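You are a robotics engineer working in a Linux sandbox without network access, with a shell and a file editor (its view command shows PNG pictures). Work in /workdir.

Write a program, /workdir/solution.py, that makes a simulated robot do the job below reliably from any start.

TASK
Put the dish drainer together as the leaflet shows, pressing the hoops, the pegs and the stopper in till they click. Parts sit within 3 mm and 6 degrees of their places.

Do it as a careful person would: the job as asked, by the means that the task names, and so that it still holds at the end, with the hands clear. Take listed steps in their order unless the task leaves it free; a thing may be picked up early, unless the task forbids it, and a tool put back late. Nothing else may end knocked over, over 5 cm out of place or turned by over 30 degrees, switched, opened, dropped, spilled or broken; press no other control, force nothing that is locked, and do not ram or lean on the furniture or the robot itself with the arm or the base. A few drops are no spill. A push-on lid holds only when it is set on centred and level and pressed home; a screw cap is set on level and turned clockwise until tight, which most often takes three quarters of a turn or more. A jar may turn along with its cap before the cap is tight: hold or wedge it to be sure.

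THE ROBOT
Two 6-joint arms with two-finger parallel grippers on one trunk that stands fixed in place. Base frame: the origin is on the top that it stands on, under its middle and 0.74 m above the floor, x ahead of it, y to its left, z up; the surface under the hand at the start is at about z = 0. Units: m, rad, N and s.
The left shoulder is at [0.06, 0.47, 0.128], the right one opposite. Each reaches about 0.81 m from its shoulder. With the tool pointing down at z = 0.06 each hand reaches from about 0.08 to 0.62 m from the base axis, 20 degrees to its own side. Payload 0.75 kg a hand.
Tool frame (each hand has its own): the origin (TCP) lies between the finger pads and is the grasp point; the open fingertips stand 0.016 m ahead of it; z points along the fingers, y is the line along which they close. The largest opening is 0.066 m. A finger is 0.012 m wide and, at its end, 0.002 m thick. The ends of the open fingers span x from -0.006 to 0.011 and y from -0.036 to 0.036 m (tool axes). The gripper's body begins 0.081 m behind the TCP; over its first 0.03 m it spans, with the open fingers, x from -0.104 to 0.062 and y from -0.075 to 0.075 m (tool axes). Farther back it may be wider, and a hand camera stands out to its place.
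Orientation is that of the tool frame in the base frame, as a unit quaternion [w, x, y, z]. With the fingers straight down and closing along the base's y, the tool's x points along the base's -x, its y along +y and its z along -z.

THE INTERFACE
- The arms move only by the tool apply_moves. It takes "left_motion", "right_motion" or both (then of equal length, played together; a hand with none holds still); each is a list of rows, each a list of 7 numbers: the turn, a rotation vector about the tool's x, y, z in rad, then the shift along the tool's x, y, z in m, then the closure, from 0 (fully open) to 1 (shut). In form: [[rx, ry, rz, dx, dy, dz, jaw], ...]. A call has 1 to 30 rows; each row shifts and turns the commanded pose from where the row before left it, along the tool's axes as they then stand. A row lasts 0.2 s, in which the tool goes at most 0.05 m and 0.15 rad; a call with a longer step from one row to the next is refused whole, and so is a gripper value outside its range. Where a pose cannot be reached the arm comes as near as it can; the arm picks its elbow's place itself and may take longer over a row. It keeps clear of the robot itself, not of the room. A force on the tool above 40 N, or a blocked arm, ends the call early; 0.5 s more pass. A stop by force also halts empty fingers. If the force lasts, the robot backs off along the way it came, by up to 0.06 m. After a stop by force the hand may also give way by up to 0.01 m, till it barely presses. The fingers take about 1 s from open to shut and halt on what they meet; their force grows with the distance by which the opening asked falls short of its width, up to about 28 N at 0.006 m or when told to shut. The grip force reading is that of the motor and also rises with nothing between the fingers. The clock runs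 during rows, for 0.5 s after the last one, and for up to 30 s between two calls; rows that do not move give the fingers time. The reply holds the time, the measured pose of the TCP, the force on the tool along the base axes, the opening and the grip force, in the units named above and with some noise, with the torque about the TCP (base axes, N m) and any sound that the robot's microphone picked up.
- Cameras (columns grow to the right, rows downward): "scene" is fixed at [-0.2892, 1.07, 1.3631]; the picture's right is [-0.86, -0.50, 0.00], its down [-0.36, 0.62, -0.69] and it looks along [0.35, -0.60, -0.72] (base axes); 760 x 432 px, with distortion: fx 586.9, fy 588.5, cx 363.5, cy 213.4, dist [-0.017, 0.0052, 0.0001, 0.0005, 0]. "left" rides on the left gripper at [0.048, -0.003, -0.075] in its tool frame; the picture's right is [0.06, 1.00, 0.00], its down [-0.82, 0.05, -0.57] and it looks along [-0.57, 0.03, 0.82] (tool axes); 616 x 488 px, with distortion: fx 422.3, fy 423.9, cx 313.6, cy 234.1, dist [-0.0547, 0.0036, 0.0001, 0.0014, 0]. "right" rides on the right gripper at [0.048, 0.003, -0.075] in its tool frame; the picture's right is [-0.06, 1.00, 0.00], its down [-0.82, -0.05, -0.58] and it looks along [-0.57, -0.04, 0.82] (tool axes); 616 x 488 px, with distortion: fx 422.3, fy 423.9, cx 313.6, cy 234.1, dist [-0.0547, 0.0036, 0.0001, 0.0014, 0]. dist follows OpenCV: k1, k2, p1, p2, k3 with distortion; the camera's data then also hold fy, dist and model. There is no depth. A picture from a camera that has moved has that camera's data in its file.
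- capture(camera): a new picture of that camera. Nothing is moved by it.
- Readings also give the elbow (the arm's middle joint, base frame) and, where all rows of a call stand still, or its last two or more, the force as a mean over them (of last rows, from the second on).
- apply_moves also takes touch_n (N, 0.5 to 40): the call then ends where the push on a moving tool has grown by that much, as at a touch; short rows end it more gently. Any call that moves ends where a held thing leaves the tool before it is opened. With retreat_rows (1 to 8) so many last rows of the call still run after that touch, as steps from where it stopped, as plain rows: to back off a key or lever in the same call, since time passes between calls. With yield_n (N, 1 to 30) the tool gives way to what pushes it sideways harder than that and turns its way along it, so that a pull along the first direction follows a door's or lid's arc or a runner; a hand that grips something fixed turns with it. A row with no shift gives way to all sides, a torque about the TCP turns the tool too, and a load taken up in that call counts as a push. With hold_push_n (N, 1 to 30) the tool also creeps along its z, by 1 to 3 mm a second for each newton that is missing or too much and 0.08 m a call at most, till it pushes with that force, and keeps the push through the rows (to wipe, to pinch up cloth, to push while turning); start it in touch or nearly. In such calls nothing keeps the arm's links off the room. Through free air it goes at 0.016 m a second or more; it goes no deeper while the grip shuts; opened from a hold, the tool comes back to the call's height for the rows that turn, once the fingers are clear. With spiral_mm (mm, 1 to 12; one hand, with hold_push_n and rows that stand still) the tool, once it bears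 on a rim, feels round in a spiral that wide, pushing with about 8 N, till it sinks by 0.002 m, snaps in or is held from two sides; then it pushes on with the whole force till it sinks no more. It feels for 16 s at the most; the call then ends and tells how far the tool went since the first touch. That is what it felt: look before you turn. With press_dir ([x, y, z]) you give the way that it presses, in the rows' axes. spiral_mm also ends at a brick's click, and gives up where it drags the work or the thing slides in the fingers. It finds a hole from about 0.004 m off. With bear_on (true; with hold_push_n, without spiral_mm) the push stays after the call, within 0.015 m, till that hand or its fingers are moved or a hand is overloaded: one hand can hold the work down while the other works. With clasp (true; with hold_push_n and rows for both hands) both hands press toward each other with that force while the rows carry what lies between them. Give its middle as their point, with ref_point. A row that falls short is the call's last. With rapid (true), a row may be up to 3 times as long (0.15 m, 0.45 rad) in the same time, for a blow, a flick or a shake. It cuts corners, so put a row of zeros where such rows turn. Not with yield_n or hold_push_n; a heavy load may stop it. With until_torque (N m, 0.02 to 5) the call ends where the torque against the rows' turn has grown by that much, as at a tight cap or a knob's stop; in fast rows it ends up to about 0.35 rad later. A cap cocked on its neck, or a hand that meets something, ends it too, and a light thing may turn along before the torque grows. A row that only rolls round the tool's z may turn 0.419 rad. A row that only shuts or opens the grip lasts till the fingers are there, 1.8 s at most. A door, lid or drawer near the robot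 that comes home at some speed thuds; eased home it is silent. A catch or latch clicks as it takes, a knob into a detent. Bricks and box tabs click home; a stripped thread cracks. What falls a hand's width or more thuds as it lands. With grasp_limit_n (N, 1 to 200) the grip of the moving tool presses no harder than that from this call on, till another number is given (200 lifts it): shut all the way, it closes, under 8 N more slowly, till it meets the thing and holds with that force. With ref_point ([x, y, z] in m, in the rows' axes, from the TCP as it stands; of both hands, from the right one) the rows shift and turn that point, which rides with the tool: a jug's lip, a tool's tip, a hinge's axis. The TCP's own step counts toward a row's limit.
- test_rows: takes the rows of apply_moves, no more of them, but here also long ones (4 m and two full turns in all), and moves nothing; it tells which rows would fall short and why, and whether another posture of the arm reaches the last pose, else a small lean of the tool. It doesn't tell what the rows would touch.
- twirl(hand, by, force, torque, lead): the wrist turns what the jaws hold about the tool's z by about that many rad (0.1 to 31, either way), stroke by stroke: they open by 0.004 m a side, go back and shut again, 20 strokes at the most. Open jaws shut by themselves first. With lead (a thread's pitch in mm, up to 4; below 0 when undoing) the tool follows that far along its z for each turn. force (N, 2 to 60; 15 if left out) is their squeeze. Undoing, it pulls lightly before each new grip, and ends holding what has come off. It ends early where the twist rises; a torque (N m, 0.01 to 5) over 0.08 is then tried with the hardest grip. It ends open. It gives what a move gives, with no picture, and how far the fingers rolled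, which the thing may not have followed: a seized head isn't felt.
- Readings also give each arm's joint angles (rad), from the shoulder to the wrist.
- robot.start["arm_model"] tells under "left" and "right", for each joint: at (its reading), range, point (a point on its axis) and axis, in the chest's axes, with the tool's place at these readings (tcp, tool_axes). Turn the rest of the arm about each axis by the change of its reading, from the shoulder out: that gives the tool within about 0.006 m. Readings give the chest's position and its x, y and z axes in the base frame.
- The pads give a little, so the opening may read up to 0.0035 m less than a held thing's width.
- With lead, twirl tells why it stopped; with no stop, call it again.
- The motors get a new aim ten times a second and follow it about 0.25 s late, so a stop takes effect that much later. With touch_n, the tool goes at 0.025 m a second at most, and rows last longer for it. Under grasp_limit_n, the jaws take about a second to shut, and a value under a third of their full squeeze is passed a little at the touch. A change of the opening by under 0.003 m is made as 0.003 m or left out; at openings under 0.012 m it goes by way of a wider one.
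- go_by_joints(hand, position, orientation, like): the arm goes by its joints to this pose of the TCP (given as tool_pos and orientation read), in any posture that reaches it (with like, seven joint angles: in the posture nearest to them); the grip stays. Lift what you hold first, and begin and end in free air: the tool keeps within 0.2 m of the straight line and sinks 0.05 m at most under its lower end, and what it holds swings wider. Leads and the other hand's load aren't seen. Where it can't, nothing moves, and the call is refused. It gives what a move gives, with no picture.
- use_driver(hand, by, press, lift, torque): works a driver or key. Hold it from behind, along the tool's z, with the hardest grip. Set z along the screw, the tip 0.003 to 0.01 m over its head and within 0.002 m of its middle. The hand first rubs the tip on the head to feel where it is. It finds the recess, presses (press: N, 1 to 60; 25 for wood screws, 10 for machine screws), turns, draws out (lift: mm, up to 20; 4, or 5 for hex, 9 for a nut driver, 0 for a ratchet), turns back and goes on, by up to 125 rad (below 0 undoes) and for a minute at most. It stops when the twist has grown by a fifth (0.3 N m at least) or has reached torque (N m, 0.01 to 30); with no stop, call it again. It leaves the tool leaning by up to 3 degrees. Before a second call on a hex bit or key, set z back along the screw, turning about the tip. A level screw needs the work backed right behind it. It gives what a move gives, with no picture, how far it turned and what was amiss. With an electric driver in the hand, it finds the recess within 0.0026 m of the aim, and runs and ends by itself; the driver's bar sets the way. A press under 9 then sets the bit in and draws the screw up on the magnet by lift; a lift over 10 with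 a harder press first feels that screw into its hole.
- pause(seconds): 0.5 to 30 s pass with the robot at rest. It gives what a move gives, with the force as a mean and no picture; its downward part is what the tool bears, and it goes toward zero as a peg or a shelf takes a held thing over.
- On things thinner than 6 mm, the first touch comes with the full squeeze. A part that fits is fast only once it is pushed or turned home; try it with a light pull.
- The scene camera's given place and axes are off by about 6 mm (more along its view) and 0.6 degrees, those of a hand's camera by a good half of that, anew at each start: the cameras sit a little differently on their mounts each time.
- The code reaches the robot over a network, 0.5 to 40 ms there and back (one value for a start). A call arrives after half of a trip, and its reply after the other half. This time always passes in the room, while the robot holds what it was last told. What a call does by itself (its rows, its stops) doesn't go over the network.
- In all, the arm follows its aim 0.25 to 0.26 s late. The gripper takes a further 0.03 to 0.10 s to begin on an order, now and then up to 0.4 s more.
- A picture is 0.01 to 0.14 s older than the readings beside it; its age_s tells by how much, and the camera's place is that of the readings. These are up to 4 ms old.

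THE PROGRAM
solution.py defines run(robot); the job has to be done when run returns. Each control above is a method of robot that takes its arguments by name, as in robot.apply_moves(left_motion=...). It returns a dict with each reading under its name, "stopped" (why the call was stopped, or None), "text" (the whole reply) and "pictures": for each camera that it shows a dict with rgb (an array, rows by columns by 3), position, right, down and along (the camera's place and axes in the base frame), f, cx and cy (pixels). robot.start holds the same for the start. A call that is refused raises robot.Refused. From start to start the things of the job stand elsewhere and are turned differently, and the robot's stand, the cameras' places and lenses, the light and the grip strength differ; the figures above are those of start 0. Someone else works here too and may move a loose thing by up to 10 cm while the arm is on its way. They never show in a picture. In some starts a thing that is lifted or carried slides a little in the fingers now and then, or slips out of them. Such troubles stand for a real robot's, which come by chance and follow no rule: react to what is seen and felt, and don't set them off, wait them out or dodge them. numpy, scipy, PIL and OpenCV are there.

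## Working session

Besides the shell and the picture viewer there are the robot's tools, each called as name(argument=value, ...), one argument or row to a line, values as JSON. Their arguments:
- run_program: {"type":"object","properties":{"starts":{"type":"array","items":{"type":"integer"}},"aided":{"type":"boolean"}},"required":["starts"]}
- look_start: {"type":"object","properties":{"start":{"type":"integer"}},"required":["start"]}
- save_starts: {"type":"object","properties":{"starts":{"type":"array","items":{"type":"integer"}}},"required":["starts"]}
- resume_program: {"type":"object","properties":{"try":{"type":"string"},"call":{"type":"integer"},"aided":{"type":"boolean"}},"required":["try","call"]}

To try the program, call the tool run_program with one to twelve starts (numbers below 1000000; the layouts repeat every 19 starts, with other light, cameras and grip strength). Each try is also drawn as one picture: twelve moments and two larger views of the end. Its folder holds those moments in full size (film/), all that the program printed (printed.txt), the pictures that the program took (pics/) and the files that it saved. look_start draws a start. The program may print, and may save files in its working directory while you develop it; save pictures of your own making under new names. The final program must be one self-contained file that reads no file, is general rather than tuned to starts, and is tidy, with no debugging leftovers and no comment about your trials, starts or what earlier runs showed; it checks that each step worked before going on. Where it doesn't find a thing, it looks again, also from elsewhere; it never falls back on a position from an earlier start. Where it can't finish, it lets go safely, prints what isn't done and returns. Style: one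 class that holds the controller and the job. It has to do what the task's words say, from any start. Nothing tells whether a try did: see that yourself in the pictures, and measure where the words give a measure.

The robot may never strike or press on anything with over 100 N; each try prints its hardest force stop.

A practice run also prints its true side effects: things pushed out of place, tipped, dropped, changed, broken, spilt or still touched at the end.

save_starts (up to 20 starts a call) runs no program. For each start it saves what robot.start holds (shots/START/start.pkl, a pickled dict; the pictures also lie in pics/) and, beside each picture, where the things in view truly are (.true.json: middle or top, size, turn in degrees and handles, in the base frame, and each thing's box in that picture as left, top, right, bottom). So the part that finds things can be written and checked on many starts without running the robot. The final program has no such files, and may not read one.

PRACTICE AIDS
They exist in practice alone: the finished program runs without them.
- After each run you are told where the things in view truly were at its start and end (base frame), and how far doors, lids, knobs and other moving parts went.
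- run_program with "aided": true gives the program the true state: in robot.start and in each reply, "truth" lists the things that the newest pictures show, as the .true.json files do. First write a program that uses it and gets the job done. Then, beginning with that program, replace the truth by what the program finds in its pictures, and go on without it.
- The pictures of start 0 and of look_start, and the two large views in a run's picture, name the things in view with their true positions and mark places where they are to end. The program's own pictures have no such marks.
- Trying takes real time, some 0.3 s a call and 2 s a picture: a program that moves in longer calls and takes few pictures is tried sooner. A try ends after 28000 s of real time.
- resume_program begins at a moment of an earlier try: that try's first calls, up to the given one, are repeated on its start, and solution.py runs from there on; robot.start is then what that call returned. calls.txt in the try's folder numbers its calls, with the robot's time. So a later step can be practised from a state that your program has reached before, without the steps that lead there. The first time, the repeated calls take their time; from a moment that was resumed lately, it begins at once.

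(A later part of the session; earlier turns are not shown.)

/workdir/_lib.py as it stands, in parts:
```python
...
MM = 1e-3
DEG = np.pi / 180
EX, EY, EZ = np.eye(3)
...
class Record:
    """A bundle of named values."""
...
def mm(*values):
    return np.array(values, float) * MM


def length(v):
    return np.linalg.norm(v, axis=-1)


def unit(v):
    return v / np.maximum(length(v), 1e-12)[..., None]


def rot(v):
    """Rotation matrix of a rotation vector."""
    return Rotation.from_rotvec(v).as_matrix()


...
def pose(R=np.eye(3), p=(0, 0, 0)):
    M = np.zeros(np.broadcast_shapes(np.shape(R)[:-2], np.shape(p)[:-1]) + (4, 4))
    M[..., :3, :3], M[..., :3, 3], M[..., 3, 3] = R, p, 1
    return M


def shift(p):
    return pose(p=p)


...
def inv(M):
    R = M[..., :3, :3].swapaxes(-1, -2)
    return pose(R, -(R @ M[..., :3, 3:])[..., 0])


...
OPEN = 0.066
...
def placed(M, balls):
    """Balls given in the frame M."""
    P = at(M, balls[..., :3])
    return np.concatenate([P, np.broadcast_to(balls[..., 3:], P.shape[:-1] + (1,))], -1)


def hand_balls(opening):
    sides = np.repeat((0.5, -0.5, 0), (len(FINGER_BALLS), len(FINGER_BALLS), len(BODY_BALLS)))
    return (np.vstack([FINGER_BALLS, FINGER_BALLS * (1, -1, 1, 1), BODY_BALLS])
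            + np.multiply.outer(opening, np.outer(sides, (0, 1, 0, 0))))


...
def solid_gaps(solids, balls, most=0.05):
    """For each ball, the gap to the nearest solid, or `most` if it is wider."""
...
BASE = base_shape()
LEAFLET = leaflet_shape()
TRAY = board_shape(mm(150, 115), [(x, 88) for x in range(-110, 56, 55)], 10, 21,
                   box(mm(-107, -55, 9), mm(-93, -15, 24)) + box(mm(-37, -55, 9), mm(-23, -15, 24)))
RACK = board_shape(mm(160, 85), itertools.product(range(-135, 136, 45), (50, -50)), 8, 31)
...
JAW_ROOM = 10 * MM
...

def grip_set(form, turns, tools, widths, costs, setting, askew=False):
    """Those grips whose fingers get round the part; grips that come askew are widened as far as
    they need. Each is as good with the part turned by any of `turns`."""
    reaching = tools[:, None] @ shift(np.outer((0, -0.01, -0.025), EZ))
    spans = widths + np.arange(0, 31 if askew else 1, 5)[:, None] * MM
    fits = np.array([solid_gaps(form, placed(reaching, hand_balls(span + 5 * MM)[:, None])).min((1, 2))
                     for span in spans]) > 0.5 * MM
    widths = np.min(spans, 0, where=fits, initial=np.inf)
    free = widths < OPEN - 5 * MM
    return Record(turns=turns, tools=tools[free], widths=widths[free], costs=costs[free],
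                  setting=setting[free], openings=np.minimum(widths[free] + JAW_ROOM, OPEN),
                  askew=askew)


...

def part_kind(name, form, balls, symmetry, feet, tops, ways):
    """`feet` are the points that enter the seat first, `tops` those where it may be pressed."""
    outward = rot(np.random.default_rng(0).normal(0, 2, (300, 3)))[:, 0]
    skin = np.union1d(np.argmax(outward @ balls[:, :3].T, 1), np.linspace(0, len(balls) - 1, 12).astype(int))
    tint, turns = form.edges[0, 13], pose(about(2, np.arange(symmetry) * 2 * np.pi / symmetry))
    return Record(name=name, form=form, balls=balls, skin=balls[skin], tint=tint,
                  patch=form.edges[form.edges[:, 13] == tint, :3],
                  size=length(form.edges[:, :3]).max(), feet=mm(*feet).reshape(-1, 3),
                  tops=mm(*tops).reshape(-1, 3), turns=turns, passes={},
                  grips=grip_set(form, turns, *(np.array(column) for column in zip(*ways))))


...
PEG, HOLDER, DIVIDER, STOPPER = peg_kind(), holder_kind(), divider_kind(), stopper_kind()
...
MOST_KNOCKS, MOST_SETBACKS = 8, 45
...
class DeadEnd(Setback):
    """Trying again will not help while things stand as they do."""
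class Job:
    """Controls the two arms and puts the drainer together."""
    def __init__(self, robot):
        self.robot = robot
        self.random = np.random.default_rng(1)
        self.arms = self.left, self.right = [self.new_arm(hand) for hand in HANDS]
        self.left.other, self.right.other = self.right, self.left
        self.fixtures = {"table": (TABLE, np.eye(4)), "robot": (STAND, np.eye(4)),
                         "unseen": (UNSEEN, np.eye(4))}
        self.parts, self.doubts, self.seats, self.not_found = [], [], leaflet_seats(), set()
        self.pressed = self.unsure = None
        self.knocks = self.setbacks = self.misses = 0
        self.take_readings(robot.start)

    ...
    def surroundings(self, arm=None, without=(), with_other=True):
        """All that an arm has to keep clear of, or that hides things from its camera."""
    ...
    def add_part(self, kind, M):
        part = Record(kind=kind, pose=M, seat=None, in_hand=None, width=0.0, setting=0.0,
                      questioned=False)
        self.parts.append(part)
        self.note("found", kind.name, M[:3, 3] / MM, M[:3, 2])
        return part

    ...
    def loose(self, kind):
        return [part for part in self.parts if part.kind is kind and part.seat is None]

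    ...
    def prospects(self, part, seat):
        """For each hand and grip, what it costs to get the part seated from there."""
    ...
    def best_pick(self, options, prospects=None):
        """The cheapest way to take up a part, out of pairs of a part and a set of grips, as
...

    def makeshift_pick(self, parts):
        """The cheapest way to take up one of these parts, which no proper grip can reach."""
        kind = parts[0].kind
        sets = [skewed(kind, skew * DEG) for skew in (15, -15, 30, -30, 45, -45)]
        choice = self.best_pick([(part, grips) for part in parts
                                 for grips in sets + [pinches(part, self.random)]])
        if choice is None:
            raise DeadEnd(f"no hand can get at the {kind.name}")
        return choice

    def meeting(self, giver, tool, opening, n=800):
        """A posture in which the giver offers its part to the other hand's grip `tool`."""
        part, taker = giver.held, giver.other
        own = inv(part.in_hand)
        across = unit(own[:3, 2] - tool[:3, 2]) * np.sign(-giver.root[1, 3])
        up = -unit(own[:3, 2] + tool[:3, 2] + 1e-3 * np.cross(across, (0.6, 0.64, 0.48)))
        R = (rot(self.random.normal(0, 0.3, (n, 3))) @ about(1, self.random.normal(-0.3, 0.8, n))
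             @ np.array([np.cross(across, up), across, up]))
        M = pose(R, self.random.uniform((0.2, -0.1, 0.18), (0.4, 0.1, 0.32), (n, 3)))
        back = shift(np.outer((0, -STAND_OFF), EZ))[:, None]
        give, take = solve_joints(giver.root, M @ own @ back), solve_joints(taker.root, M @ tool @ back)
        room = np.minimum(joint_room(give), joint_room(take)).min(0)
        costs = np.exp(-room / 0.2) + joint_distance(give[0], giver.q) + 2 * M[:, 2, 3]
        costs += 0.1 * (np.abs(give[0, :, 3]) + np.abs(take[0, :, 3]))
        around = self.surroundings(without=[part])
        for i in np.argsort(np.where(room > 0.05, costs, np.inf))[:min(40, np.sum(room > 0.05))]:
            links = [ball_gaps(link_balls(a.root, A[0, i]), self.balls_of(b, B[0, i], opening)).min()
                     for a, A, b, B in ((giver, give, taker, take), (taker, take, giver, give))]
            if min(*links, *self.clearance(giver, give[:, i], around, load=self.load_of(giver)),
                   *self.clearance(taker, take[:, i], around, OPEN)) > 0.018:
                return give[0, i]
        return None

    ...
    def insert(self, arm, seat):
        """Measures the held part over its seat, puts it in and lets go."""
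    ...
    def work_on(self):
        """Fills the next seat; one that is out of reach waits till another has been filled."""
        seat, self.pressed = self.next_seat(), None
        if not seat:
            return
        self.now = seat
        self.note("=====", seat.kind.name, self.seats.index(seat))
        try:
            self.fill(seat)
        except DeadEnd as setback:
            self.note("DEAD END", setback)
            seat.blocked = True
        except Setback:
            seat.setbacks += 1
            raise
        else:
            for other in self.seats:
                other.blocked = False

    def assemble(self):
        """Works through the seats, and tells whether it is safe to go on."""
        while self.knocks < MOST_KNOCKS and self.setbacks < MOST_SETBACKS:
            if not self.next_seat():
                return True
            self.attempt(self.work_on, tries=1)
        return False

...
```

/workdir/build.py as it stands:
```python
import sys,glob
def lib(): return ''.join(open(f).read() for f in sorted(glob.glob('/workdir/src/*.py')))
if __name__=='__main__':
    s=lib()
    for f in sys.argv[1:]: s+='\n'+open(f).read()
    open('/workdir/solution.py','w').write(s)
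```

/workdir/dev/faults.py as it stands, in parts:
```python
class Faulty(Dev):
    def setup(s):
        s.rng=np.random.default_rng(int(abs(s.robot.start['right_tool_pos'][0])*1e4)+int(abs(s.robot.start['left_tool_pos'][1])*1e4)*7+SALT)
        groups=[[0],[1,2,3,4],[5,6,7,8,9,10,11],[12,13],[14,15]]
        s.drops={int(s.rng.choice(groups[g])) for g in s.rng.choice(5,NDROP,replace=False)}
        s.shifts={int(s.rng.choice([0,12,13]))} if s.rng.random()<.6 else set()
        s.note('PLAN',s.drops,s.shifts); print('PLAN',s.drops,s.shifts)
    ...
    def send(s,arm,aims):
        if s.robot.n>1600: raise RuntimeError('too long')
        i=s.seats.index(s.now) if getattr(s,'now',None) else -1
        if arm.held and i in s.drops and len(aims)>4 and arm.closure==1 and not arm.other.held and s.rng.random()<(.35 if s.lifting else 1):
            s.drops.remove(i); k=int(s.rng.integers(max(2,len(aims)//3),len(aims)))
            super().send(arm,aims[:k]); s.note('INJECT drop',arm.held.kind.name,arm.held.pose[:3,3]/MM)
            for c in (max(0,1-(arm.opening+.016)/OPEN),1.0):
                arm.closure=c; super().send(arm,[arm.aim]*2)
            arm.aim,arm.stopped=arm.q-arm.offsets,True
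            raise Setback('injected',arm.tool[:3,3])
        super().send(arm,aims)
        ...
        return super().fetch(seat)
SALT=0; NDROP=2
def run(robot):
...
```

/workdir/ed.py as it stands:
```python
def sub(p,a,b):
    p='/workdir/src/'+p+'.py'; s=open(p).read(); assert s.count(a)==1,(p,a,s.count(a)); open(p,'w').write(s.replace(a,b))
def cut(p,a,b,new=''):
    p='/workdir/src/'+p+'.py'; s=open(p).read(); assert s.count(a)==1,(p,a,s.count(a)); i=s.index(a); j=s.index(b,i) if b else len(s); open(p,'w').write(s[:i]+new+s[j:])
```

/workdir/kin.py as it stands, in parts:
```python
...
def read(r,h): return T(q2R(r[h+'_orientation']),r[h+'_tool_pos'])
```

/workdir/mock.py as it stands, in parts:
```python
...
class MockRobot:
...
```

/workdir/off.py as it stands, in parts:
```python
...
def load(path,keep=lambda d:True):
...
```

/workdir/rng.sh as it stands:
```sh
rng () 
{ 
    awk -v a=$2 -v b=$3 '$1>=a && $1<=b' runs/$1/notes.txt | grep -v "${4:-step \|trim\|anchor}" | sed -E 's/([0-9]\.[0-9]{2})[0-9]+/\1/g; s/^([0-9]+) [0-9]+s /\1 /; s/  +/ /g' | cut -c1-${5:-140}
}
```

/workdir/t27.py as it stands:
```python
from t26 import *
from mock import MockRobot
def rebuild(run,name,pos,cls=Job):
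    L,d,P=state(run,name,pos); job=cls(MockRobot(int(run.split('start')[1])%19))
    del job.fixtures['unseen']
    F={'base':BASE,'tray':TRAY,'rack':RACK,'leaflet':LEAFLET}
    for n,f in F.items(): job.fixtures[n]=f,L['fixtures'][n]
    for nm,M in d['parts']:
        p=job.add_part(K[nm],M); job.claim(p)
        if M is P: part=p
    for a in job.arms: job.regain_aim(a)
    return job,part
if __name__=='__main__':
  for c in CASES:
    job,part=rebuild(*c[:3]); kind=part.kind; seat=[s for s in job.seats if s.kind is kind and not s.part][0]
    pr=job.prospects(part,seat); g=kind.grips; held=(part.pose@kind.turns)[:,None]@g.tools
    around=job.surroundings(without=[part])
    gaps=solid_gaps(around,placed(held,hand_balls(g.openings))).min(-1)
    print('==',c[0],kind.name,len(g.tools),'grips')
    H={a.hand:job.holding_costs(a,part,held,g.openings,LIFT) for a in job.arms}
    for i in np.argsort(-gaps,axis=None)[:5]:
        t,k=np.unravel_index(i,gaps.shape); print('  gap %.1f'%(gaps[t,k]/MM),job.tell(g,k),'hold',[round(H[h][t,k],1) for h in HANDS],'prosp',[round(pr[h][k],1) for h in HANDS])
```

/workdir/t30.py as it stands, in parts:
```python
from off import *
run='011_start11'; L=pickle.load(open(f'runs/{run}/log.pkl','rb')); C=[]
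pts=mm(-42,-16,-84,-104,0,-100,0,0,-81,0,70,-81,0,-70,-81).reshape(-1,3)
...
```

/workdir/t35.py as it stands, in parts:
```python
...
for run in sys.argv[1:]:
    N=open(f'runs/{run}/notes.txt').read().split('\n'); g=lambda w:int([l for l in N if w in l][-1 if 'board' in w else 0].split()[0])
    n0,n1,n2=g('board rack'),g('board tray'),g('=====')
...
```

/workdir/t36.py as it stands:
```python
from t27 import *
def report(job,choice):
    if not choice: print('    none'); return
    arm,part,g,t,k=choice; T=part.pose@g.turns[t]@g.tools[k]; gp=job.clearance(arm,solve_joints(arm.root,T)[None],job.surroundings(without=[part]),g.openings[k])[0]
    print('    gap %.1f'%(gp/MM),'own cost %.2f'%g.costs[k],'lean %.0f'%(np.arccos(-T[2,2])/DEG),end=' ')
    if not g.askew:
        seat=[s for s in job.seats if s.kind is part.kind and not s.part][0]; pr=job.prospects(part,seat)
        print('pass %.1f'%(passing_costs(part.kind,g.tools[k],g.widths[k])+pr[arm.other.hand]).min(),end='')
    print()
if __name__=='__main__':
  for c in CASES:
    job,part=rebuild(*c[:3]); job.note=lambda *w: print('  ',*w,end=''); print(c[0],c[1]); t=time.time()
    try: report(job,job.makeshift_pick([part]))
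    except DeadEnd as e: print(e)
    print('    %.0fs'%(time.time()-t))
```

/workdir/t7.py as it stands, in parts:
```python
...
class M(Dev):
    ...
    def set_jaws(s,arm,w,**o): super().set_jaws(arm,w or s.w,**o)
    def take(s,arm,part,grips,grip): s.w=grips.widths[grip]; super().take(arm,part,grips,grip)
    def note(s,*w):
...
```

```bash
cd /workdir && cat > /tmp/e1.py <<'EOF'
from ed import *
cut('c_plus','def grip_set(','def part_kind(','''def grip_set(form, turns, tools, widths, costs, setting, room=JAW_ROOM, askew=False):
    """Those grips whose fingers get round the part; grips that come askew are widened as far as
    they need. Each is as good with the part turned by any of `turns`."""
    reaching = tools[:, None] @ shift(np.outer((0, -0.01, -0.025), EZ))
    spans = widths + np.arange(0, 21 if askew else 1, 4)[:, None] * MM
    fits = np.array([solid_gaps(form, placed(reaching, hand_balls(span + 5 * MM)[:, None]))
                     for span in spans]).min((2, 3)) > 0.5 * MM
    widths = np.min(spans, 0, where=fits, initial=np.inf)
    free = widths < OPEN - 5 * MM
    return Record(turns=turns, tools=tools[free], widths=widths[free], costs=costs[free],
                  setting=setting[free], openings=np.minimum(widths[free] + room, OPEN),
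                  askew=askew)


def pinches(part, around, random, skew, n=30000):
    """Random grips from above on the pieces of a part as it lies, askew by about `skew`. They
    cost the more, the less the fingertips overlap a piece and the farther off the middle."""
    form, sizes = part.kind.form, part.kind.form.half.max(1)
    piece = random.choice(len(sizes), n, p=sizes / sizes.sum())
    frames, half, rounded = form.poses[piece], form.half[piece], form.round[piece, None]
    down = np.einsum("ni,nij->nj", random.normal(-EZ, 0.5, (n, 3)), (part.pose @ frames)[:, :3, :3])
    axes = np.eye(3)[random.integers(3, size=n)]
    y = np.where(rounded, unit(np.cross(down, EZ)), axes) * random.choice((1, -1), (n, 1))
    z = unit(down - y * np.sum(down * y, 1, keepdims=True))
    face, widths = half * np.where(rounded, EZ, 1 - axes), 2 * length(y * half)
    spot = random.uniform(-1.5, 1.5, (n, 3)).clip(-1, 1) * np.maximum(face - 2.5 * MM, 0)
    depth = random.uniform(0, 14.5 * MM, n)
    turn = random.normal(0, skew, (n, 3)) * (0.5, 0, 1)
    bite = 16 * MM - depth + np.min((face + np.sign(z) * spot + 1e-9) / (np.abs(z) + 1e-9), 1)
    bite -= widths / 2 * np.abs(turn[:, 0])
    pads = frames @ pose(np.stack([np.cross(y, z), y, z], 2) @ rot(turn), spot)
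    costs = 3 * np.exp(-bite / (3 * MM)) + 10 * length(pads[:, :3, 3]) + 2 * length(turn) + 2 * skew
    tools = pads @ shift(mm(-1.5, 0, 0) - depth[:, None] * EZ)
    gaps = solid_gaps(around, placed(part.pose @ tools, hand_balls(widths + 6 * MM))).min(1)
    k = np.flatnonzero((gaps > 0.5 * MM) & (bite > 1.5 * MM) & (widths < OPEN))[:6000]
    return grip_set(form, np.eye(4)[None], tools[k], widths[k], costs[k], costs[k] + np.inf,
                    6 * MM, skew > 0)


''')
cut('h_hands','    def makeshift_pick(','    def meeting(','''    def makeshift_pick(self, parts):
        """The cheapest way to take up one of these parts, which no proper grip can reach."""
        choice = self.best_pick(
            (part, pinches(part, self.surroundings(without=[part]), self.random, skew))
            for part in parts for skew in (0, 25 * DEG))
        if choice is None:
            raise DeadEnd(f"no hand can get at the {parts[0].kind.name}")
        return choice

''')
EOF
python3 -c "import sys; sys.path.insert(0,'.'); exec(open('/tmp/e1.py').read())"; /usr/bin/time -f %MkB python3 t36.py 2>&1 | tail -30
cat > t38.py <<'EOF'
from t36 import *
for run in sys.argv[1:]:
    N=open(f'runs/{run}/notes.txt').read().split('\n'); n2=int([l for l in N if '=====' in l][0].split()[0]); L=pickle.load(open(f'runs/{run}/log.pkl','rb'))
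    d=[d for d in L['views'] if d['n']>n2][0]; job=Job(MockRobot(1)); del job.fixtures['unseen']
    for n,f in {'base':BASE,'tray':TRAY,'rack':RACK,'leaflet':LEAFLET}.items(): job.fixtures[n]=f,L['fixtures'][n]
    job.fixtures['base']=BASE,d['base']
    for nm,M in d['parts']: job.add_part(K[nm],M)
    job.note=lambda *w: print('  ',*w[2:],end=''); print(run,'was',[l for l in N if ' pick ' in l][0].split('stopper')[1][:75])
    part=job.loose(STOPPER)[0]; c=job.best_pick([(part,STOPPER.grips)],job.prospects(part,job.seats[0]))
    try: report(job,c or job.makeshift_pick([part]))
    except DeadEnd as e: print(e)
EOF
python3 t38.py 010_start{9,10,12,13,14,15,16,17,18,30} 011_start{0,1,2,7,11}
```

```text
bash: line 460: /usr/bin/time: No such file or directory
010_start9 was  right 1.39 w34 at [-12.   -1.5   0. ] tilt 90
   right 2.45 w26 at [ -8.63  -0.07 -17.19] tilt 115 askew    gap 2.2 own cost 1.83 lean 7 
010_start10 was  right 2.05 w28 at [  7.91   0.   -15.3 ] tilt 120
   right 2.05 w28 at [  7.91   0.   -15.3 ] tilt 120     gap 7.5 own cost 0.45 lean 11 pass 1.4
010_start12 was  right 1.83 w14 at [ 6.01  0.   17.13] tilt 45
   right 1.96 w14 at [ 6.01  0.   17.13] tilt 45     gap 4.7 own cost 0.30 lean 45 pass 4.1
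010_start13 was  right 2.97 w28 at [ 10.05   0.   -10.14] tilt 105
   right 3.02 w28 at [ 10.05   0.   -10.14] tilt 105     gap 4.1 own cost 0.45 lean 13 pass 2.3
010_start14 was  right 2.61 w28 at [10.   0.  -7.5] tilt 90
   right 2.58 w28 at [10.   0.  -7.5] tilt 90     gap 8.6 own cost 0.45 lean 20 pass 1.9
010_start15 was  right 3.08 w28 at [  9.41   0.   -12.7 ] tilt 120
   right 3.24 w28 at [  9.41   0.   -12.7 ] tilt 120     gap 2.6 own cost 0.45 lean 20 pass 2.2
010_start16 was  right 2.31 w28 at [  9.41   0.   -12.7 ] tilt 120
   right 2.47 w28 at [  9.41   0.   -12.7 ] tilt 120     gap 2.7 own cost 0.45 lean 19 pass 1.5
010_start17 was  right 0.85 w28 at [  9.41   0.   -12.7 ] tilt 120
   right 0.7 w27 at [ 7.63 -2.05 -8.88] tilt 125 pinch    gap 3.4 own cost 0.31 lean 17 pass 2.0
010_start18 was  right 2.15 w28 at [  7.91   0.   -15.3 ] tilt 120
   right 2.15 w28 at [  7.91   0.   -15.3 ] tilt 120     gap 8.6 own cost 0.45 lean 10 pass 1.6
010_start30 was  right 0.97 w28 at [ 10.05   0.   -10.14] tilt 105
   right 1.56 w27 at [11.79  0.42 -8.91] tilt 114 pinch    gap 2.9 own cost 0.92 lean 23 pass 1.9
011_start0 was  right 2.69 w28 at [  9.41   0.   -12.7 ] tilt 120
   right 2.98 w28 at [  9.41   0.   -12.7 ] tilt 120     gap 2.0 own cost 0.45 lean 10 pass 1.8
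011_start1 was  right 2.1 w28 at [ 5.22  0.   -8.85] tilt 105
   right 2.17 w28 at [ 9.41  0.   -8.7 ] tilt 120     gap 5.0 own cost 0.40 lean 11 pass 1.5
011_start2 was  right 2.05 w28 at [  9.41   0.   -12.7 ] tilt 120
   right 2.05 w28 at [  9.41   0.   -12.7 ] tilt 120     gap 7.3 own cost 0.45 lean 12 pass 1.4
011_start7 was  right 2.13 w28 at [ 9.27  0.   -9.04] tilt 105
   right 2.14 w28 at [ 9.27  0.   -9.04] tilt 105     gap 5.6 own cost 0.40 lean 7 pass 1.5
011_start11 was  right 0.88 w28 at [  4.44   0.   -11.74] tilt 105
   right 1.89 w27 at [10.94  4.87 -7.2 ] tilt 107 pinch    gap 1.7 own cost 0.86 lean 29 pass 1.9
```

```bash
cd /workdir && cat > /tmp/e1.py <<'EOF'
from ed import *
cut('c_plus','def pinches(','def part_kind(','''def pinches(part, random, n):
    """Tools, widths and costs of random grips from above on the pieces of a part as it lies.
    They cost the more, the less the fingertips overlap a piece and the farther off the middle."""
    form, sizes = part.kind.form, part.kind.form.half.max(1)
    piece = random.choice(len(sizes), n, p=sizes / sizes.sum())
    frames, half, rounded = form.poses[piece], form.half[piece], form.round[piece, None]
    down = np.einsum("ni,nij->nj", random.normal(-EZ, 0.5, (n, 3)), (part.pose @ frames)[:, :3, :3])
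    axes = np.eye(3)[random.integers(3, size=n)]
    y = np.where(rounded, unit(np.cross(down, EZ)), axes) * random.choice((1, -1), (n, 1))
    z = unit(down - y * np.sum(down * y, 1, keepdims=True))
    face = half * np.where(rounded, EZ, 1 - axes)
    spot = random.uniform(-1.5, 1.5, (n, 3)).clip(-1, 1) * np.maximum(face - 2.5 * MM, 0)
    depth = random.uniform(0, 14.5 * MM, n)
    bite = 16 * MM - depth + np.min((face + np.sign(z) * spot + 1e-9) / (np.abs(z) + 1e-9), 1)
    pads = frames @ pose(np.stack([np.cross(y, z), y, z], 2), spot)
    return (pads @ shift(mm(-1.5, 0, 0) - depth[:, None] * EZ), 2 * length(y * half),
            0.4 + 3 * np.exp(-bite / (3 * MM)) + 10 * length(pads[:, :3, 3]))


def makeshifts(part, around, random, skew, n=10000):
    """A part's usual grips and random pinches, all askew by about `skew`, as far as they are
    clear of the things around."""
    own = part.kind.grips
    turn, grip = random.integers((len(own.turns), len(own.tools)), size=(n, 2)).T
    usual = own.turns[turn] @ own.tools[grip], own.widths[grip], own.costs[grip]
    tools, widths, costs = map(np.concatenate, zip(usual, pinches(part, random, 3 * n)))
    twist, tips = random.normal(0, skew, (4 * n, 3)) * (0.4, 0, 1), shift(12 * MM * EZ)
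    tools = tools @ tips @ pose(rot(twist)) @ inv(tips)
    costs += 2 * skew + np.abs(twist) @ (5, 0, 2)
    gaps = solid_gaps(around, placed(part.pose @ tools, hand_balls(widths + 6 * MM))).min(1)
    k = random.permutation(np.flatnonzero(gaps > 0.5 * MM))[:5000]
    return grip_set(part.kind.form, np.eye(4)[None], tools[k], widths[k], costs[k],
                    costs[k] + np.inf, 6 * MM, skew > 0)


''')
sub('h_hands','(part, pinches(part,','(part, makeshifts(part,')
EOF
python3 -c "import sys; sys.path.insert(0,'.'); exec(open('/tmp/e1.py').read())"; echo "print(__import__('resource').getrusage(0).ru_maxrss//1024)" >> t38.py; python3 t36.py 2>&1 | tail -30;  python3 t38.py 010_start{9,17,30} 011_start11
```

```text
011_start0 holder
   pick holder right 1.29 w3 at [ 5.13 34.6  52.16] tilt 43 pinch    gap 16.3 own cost 1.19 lean 47 pass 2.0
    15s
011_start2 divider
   pick divider right 1.93 w29 at [  0.   -15.18  42.54] tilt 88 pinch    gap 2.8 own cost 1.43 lean 2 pass 1.8
    15s
011_start5 divider
   pick divider right 2.81 w29 at [  0.   -14.65  52.31] tilt 92 pinch    gap 0.9 own cost 1.41 lean 21 pass 2.8
    15s
011_start9 divider
   pick divider right 1.85 w47 at [  0.   -12.29 -28.84] tilt 77 pinch    gap 3.5 own cost 1.37 lean 9 pass 2.0
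    11s
011_start15 tall hoop
   pick tall hoop left 1.19 w5 at [  2.05 -51.01 -35.62] tilt 97 pinch    gap 9.2 own cost 1.05 lean 30 pass 2.5
    19s
011_start17 peg
   pick peg left 6.32 w25 at [9.32 8.93 8.06] tilt 108 askew    gap 2.2 own cost 5.22 lean 23 
    25s
010_start9 was  right 1.39 w34 at [-12.   -1.5   0. ] tilt 90
   right 1.98 w34 at [-12.   -1.5   0. ] tilt 90 pinch    gap 1.1 own cost 0.66 lean 21 pass 2.2
010_start17 was  right 0.85 w28 at [  9.41   0.   -12.7 ] tilt 120
   right 1.15 w27 at [ 7.28 -1.83 -8.94] tilt 127 pinch    gap 2.8 own cost 0.68 lean 18 pass 2.0
010_start30 was  right 0.97 w28 at [ 10.05   0.   -10.14] tilt 105
   right 1.95 w27 at [11.22  0.32 -8.54] tilt 114 pinch    gap 2.9 own cost 1.15 lean 23 pass 1.9
011_start11 was  right 0.88 w28 at [  4.44   0.   -11.74] tilt 105
   right 2.13 w27 at [ 9.65  3.18 -7.74] tilt 112 pinch    gap 1.3 own cost 0.91 lean 23 pass 1.9
430
```

```bash
cd /workdir && . rng.sh; cat > /tmp/e1.py <<'EOF'
from ed import *
sub('c_plus','''def grip_set(''','''def hand_gaps(solids, tools, openings):
    """For each pose and opening of a hand, its gap to the solids."""
    blocks = np.array_split(np.arange(len(tools)), len(tools) // 1000 + 1)
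    return np.concatenate([solid_gaps(solids, placed(tools[k], hand_balls(openings[k]))).min(1)
                           for k in blocks])


def grip_set(''')
cut('c_plus','''    reaching = tools[:, None]''','''    widths = np.min(spans''','''    spans = widths + np.arange(0, 21 if askew else 1, 4)[:, None] * MM
    fits = np.array([[hand_gaps(form, tools @ shift(-back * EZ), span + 5 * MM)
                      for back in mm(0, 10, 25)] for span in spans]).min(1) > 0.5 * MM
''')
sub('c_plus','''    gaps = solid_gaps(around, placed(part.pose @ tools, hand_balls(widths + 6 * MM))).min(1)
''','''    gaps = hand_gaps(around, part.pose @ tools, widths + 6 * MM)
''')
sub('i_seat','''        while self.knocks < MOST_KNOCKS''','''        self.not_found.clear()
        self.unblock()
        while self.knocks < MOST_KNOCKS''')
sub('i_seat','''            for other in self.seats:
                other.blocked = False
''','''            self.unblock()

    def unblock(self):
        for seat in self.seats:
            seat.blocked = False
''')
EOF
python3 -c "import sys; sys.path.insert(0,'.'); exec(open('/tmp/e1.py').read())"; python3 t38.py 010_start9; grep -h "MOVED\|fixture tray" runs/011_start{7,0}/notes.txt | cut -c1-100; rng 011_start7 760 850 "step \|trim\|anchor\|hunt\|sink\|dip\|press" 130 | head -40
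```

```text
010_start9 was  right 1.39 w34 at [-12.   -1.5   0. ] tilt 90
   right 1.98 w34 at [-12.   -1.5   0. ] tilt 90 pinch    gap 1.1 own cost 0.66 lean 21 pass 2.2
153
659 1082s fixture tray 8 1.0 [-1.22 -2.47 -0.17 -0.01  0.01  1.25]
689 1134s fixture tray 116 0.88 [-1.98 -3.44  0.08  0.01 -0.04  0.67]
857 1381s fixture tray 346 0.9 [-2.12 -2.65 -0.09 -0.14  0.03  0.71]
857 1381s MOVED tray [-2.12 -2.65  0.   -0.03  0.01  0.71]
1003 1585s fixture tray 239 0.92 [ 0.1  -0.53 -0.08  0.13 -0.08 -0.03]
234 562s fixture tray 312 0.65 [-0.03 -0.04 -0.49  0.14  0.08 -0.02]
615 1074s fixture tray 411 0.92 [-0.16 -0.18 -0.05  0.06 -0.15  0.02]
678 1174s fixture tray 407 0.91 [-0.1   0.07 -0.28  0.02 -0.12 -0.01]
694 1218s fixture tray 450 0.9 [-0.24 -0.39  0.36 -0.02  0.02 -0.  ]
712 1261s fixture tray 299 0.88 [ 0.14  0.02 -0.17 -0.16 -0.08  0.04]
724 1284s fixture tray 165 0.87 [-0.14 -0.15 -0.03  0.12 -0.11  0.01]
746 1334s fixture tray 356 0.82 [ 1.49  0.47  0.63 -0.55  0.13  0.24]
774 1368s fixture tray 343 0.86 [ 0.22  1.54 -0.38 -0.4  -0.1  -0.02]
793 1409s fixture tray 533 0.78 [ 0.29  0.08 -0.1  -0.1  -0.14 -0.01]
811 1449s fixture tray 308 0.94 [-0.16 -0.24 -0.16  0.05 -0.07  0.04]
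823 1470s fixture tray 122 0.83 [-0.21 -0.04 -0.18  0.05 -0.11  0.05]
856 1526s fixture tray 249 0.8 [ 0.06  0.47  0.14 -0.16 -0.01 -0.14]
891 1586s fixture tray 185 0.82 [ 0.05 -0.17 -0.19  0.11 -0.06  0.01]
931 1653s fixture tray 321 0.78 [-0.89  3.66 -0.32 -0.4  -0.15  0.62]
931 1653s MOVED tray [-0.89  3.66  0.    0.09 -0.09  0.62]
965 1711s fixture tray 287 0.82 [-0.07 -0.44 -0.3  -0.39 -0.16 -0.1 ]
1040 1819s fixture tray 147 0.8 [-0.22 -2.43 -1.74  0.06  0.02 -0.07]
761 refit tall hoop 71 0.91 [ 0.19 0.21 1.18 -0.67 0.38 -0.21]
761 check [ 0.19 0.21 1.18 -0.67 0.38 -0.21]
761 ===== holder 12
761 pick holder right 0.18 w54 at [ 0. -1.45 28.39] tilt 15
765 refit holder 78 0.86 [-2.51 -1.18 0.4 -0.11 0.32 0.56]
769 at grip 66.0 [-0.17 0.02 -0.76 -0.54 -0.3 0.56]
770 shut 53.0 54.0 33.0 [ 0.63 0.01 -1.25 -0.35 -0.49 0.34]
771 INJECT drop holder [ 503.96 -290.15 81.4 ]
773 SETBACK injected
782 SETBACK the left camera finds no place to look from
782 ===== holder 12
790 refit holder 85 0.34 [ 0.48 -0.26 -0.11 0.74 1.13 -0.35]
790 slid 185 0.8 [ 0.19 -0.2 -24.85 -0.55 0.08 0.27]
790 SETBACK the holder has shifted in the fingers
790 ===== holder 12
797 refit holder 182 0.73 [ 0.47 -0.47 -0.41 -0.26 0.13 -0.21]
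812 blocked 0
819 refit holder 222 0.83 [-0.12 0.35 0.59 -0.08 -0.18 0.03]
844 refit holder 88 0.93 [ 0.12 -0.45 -0.45 0.01 -0.13 -0.06]
844 check [ 0.12 -0.45 -0.45 0.01 -0.13 -0.06]
844 ===== holder 13
844 INJECT shift holder [54.81 38.29 0. ]
844 pick holder right 0.04 w54 at [ 0. 1.5 28. ] tilt 0
847 refit holder 4 0.05 [-0. -0.32 0.07 0.24 0. 0.04]
847 SETBACK the holder is not where it was
```

```bash
cd /workdir && python3 - <<'EOF'
s=open('dev/faults.py').read()
s=s.replace("s.drops={int(s.rng.choice(groups[g])) for g in s.rng.choice(5,NDROP,replace=False)}","s.drops={int(s.rng.choice(groups[g])) for g in s.rng.choice(5,NDROP,replace=False,p=[.06,.26,.28,.2,.2])}")
s=s.replace("if s.rng.random()<.6 else","if s.rng.random()<.2 else").replace("SALT=0; NDROP=2","SALT=1; NDROP=3").replace("(.35 if s.lifting else 1)","(.2 if s.lifting else 1)").replace("n>1600","n>1800")
open('dev/faults.py','w').write(s)
EOF
sed -i 's/def take(s,arm,part,grips,grip)/def take(s,arm,part,grips,grip)/' t7.py; python3 t8.py 11 2>&1 | tail -4; python3 build.py dev/rec.py dev/faults.py
```

```text
372 pick divider right 0.28 w8 at [ 0.15  0.   52.22] tilt 15 
404 pick divider right 0.24 w8 at [-1.5  0.  52. ] tilt 0 
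The drainer is put together.
441 41.23498320579529 141
```

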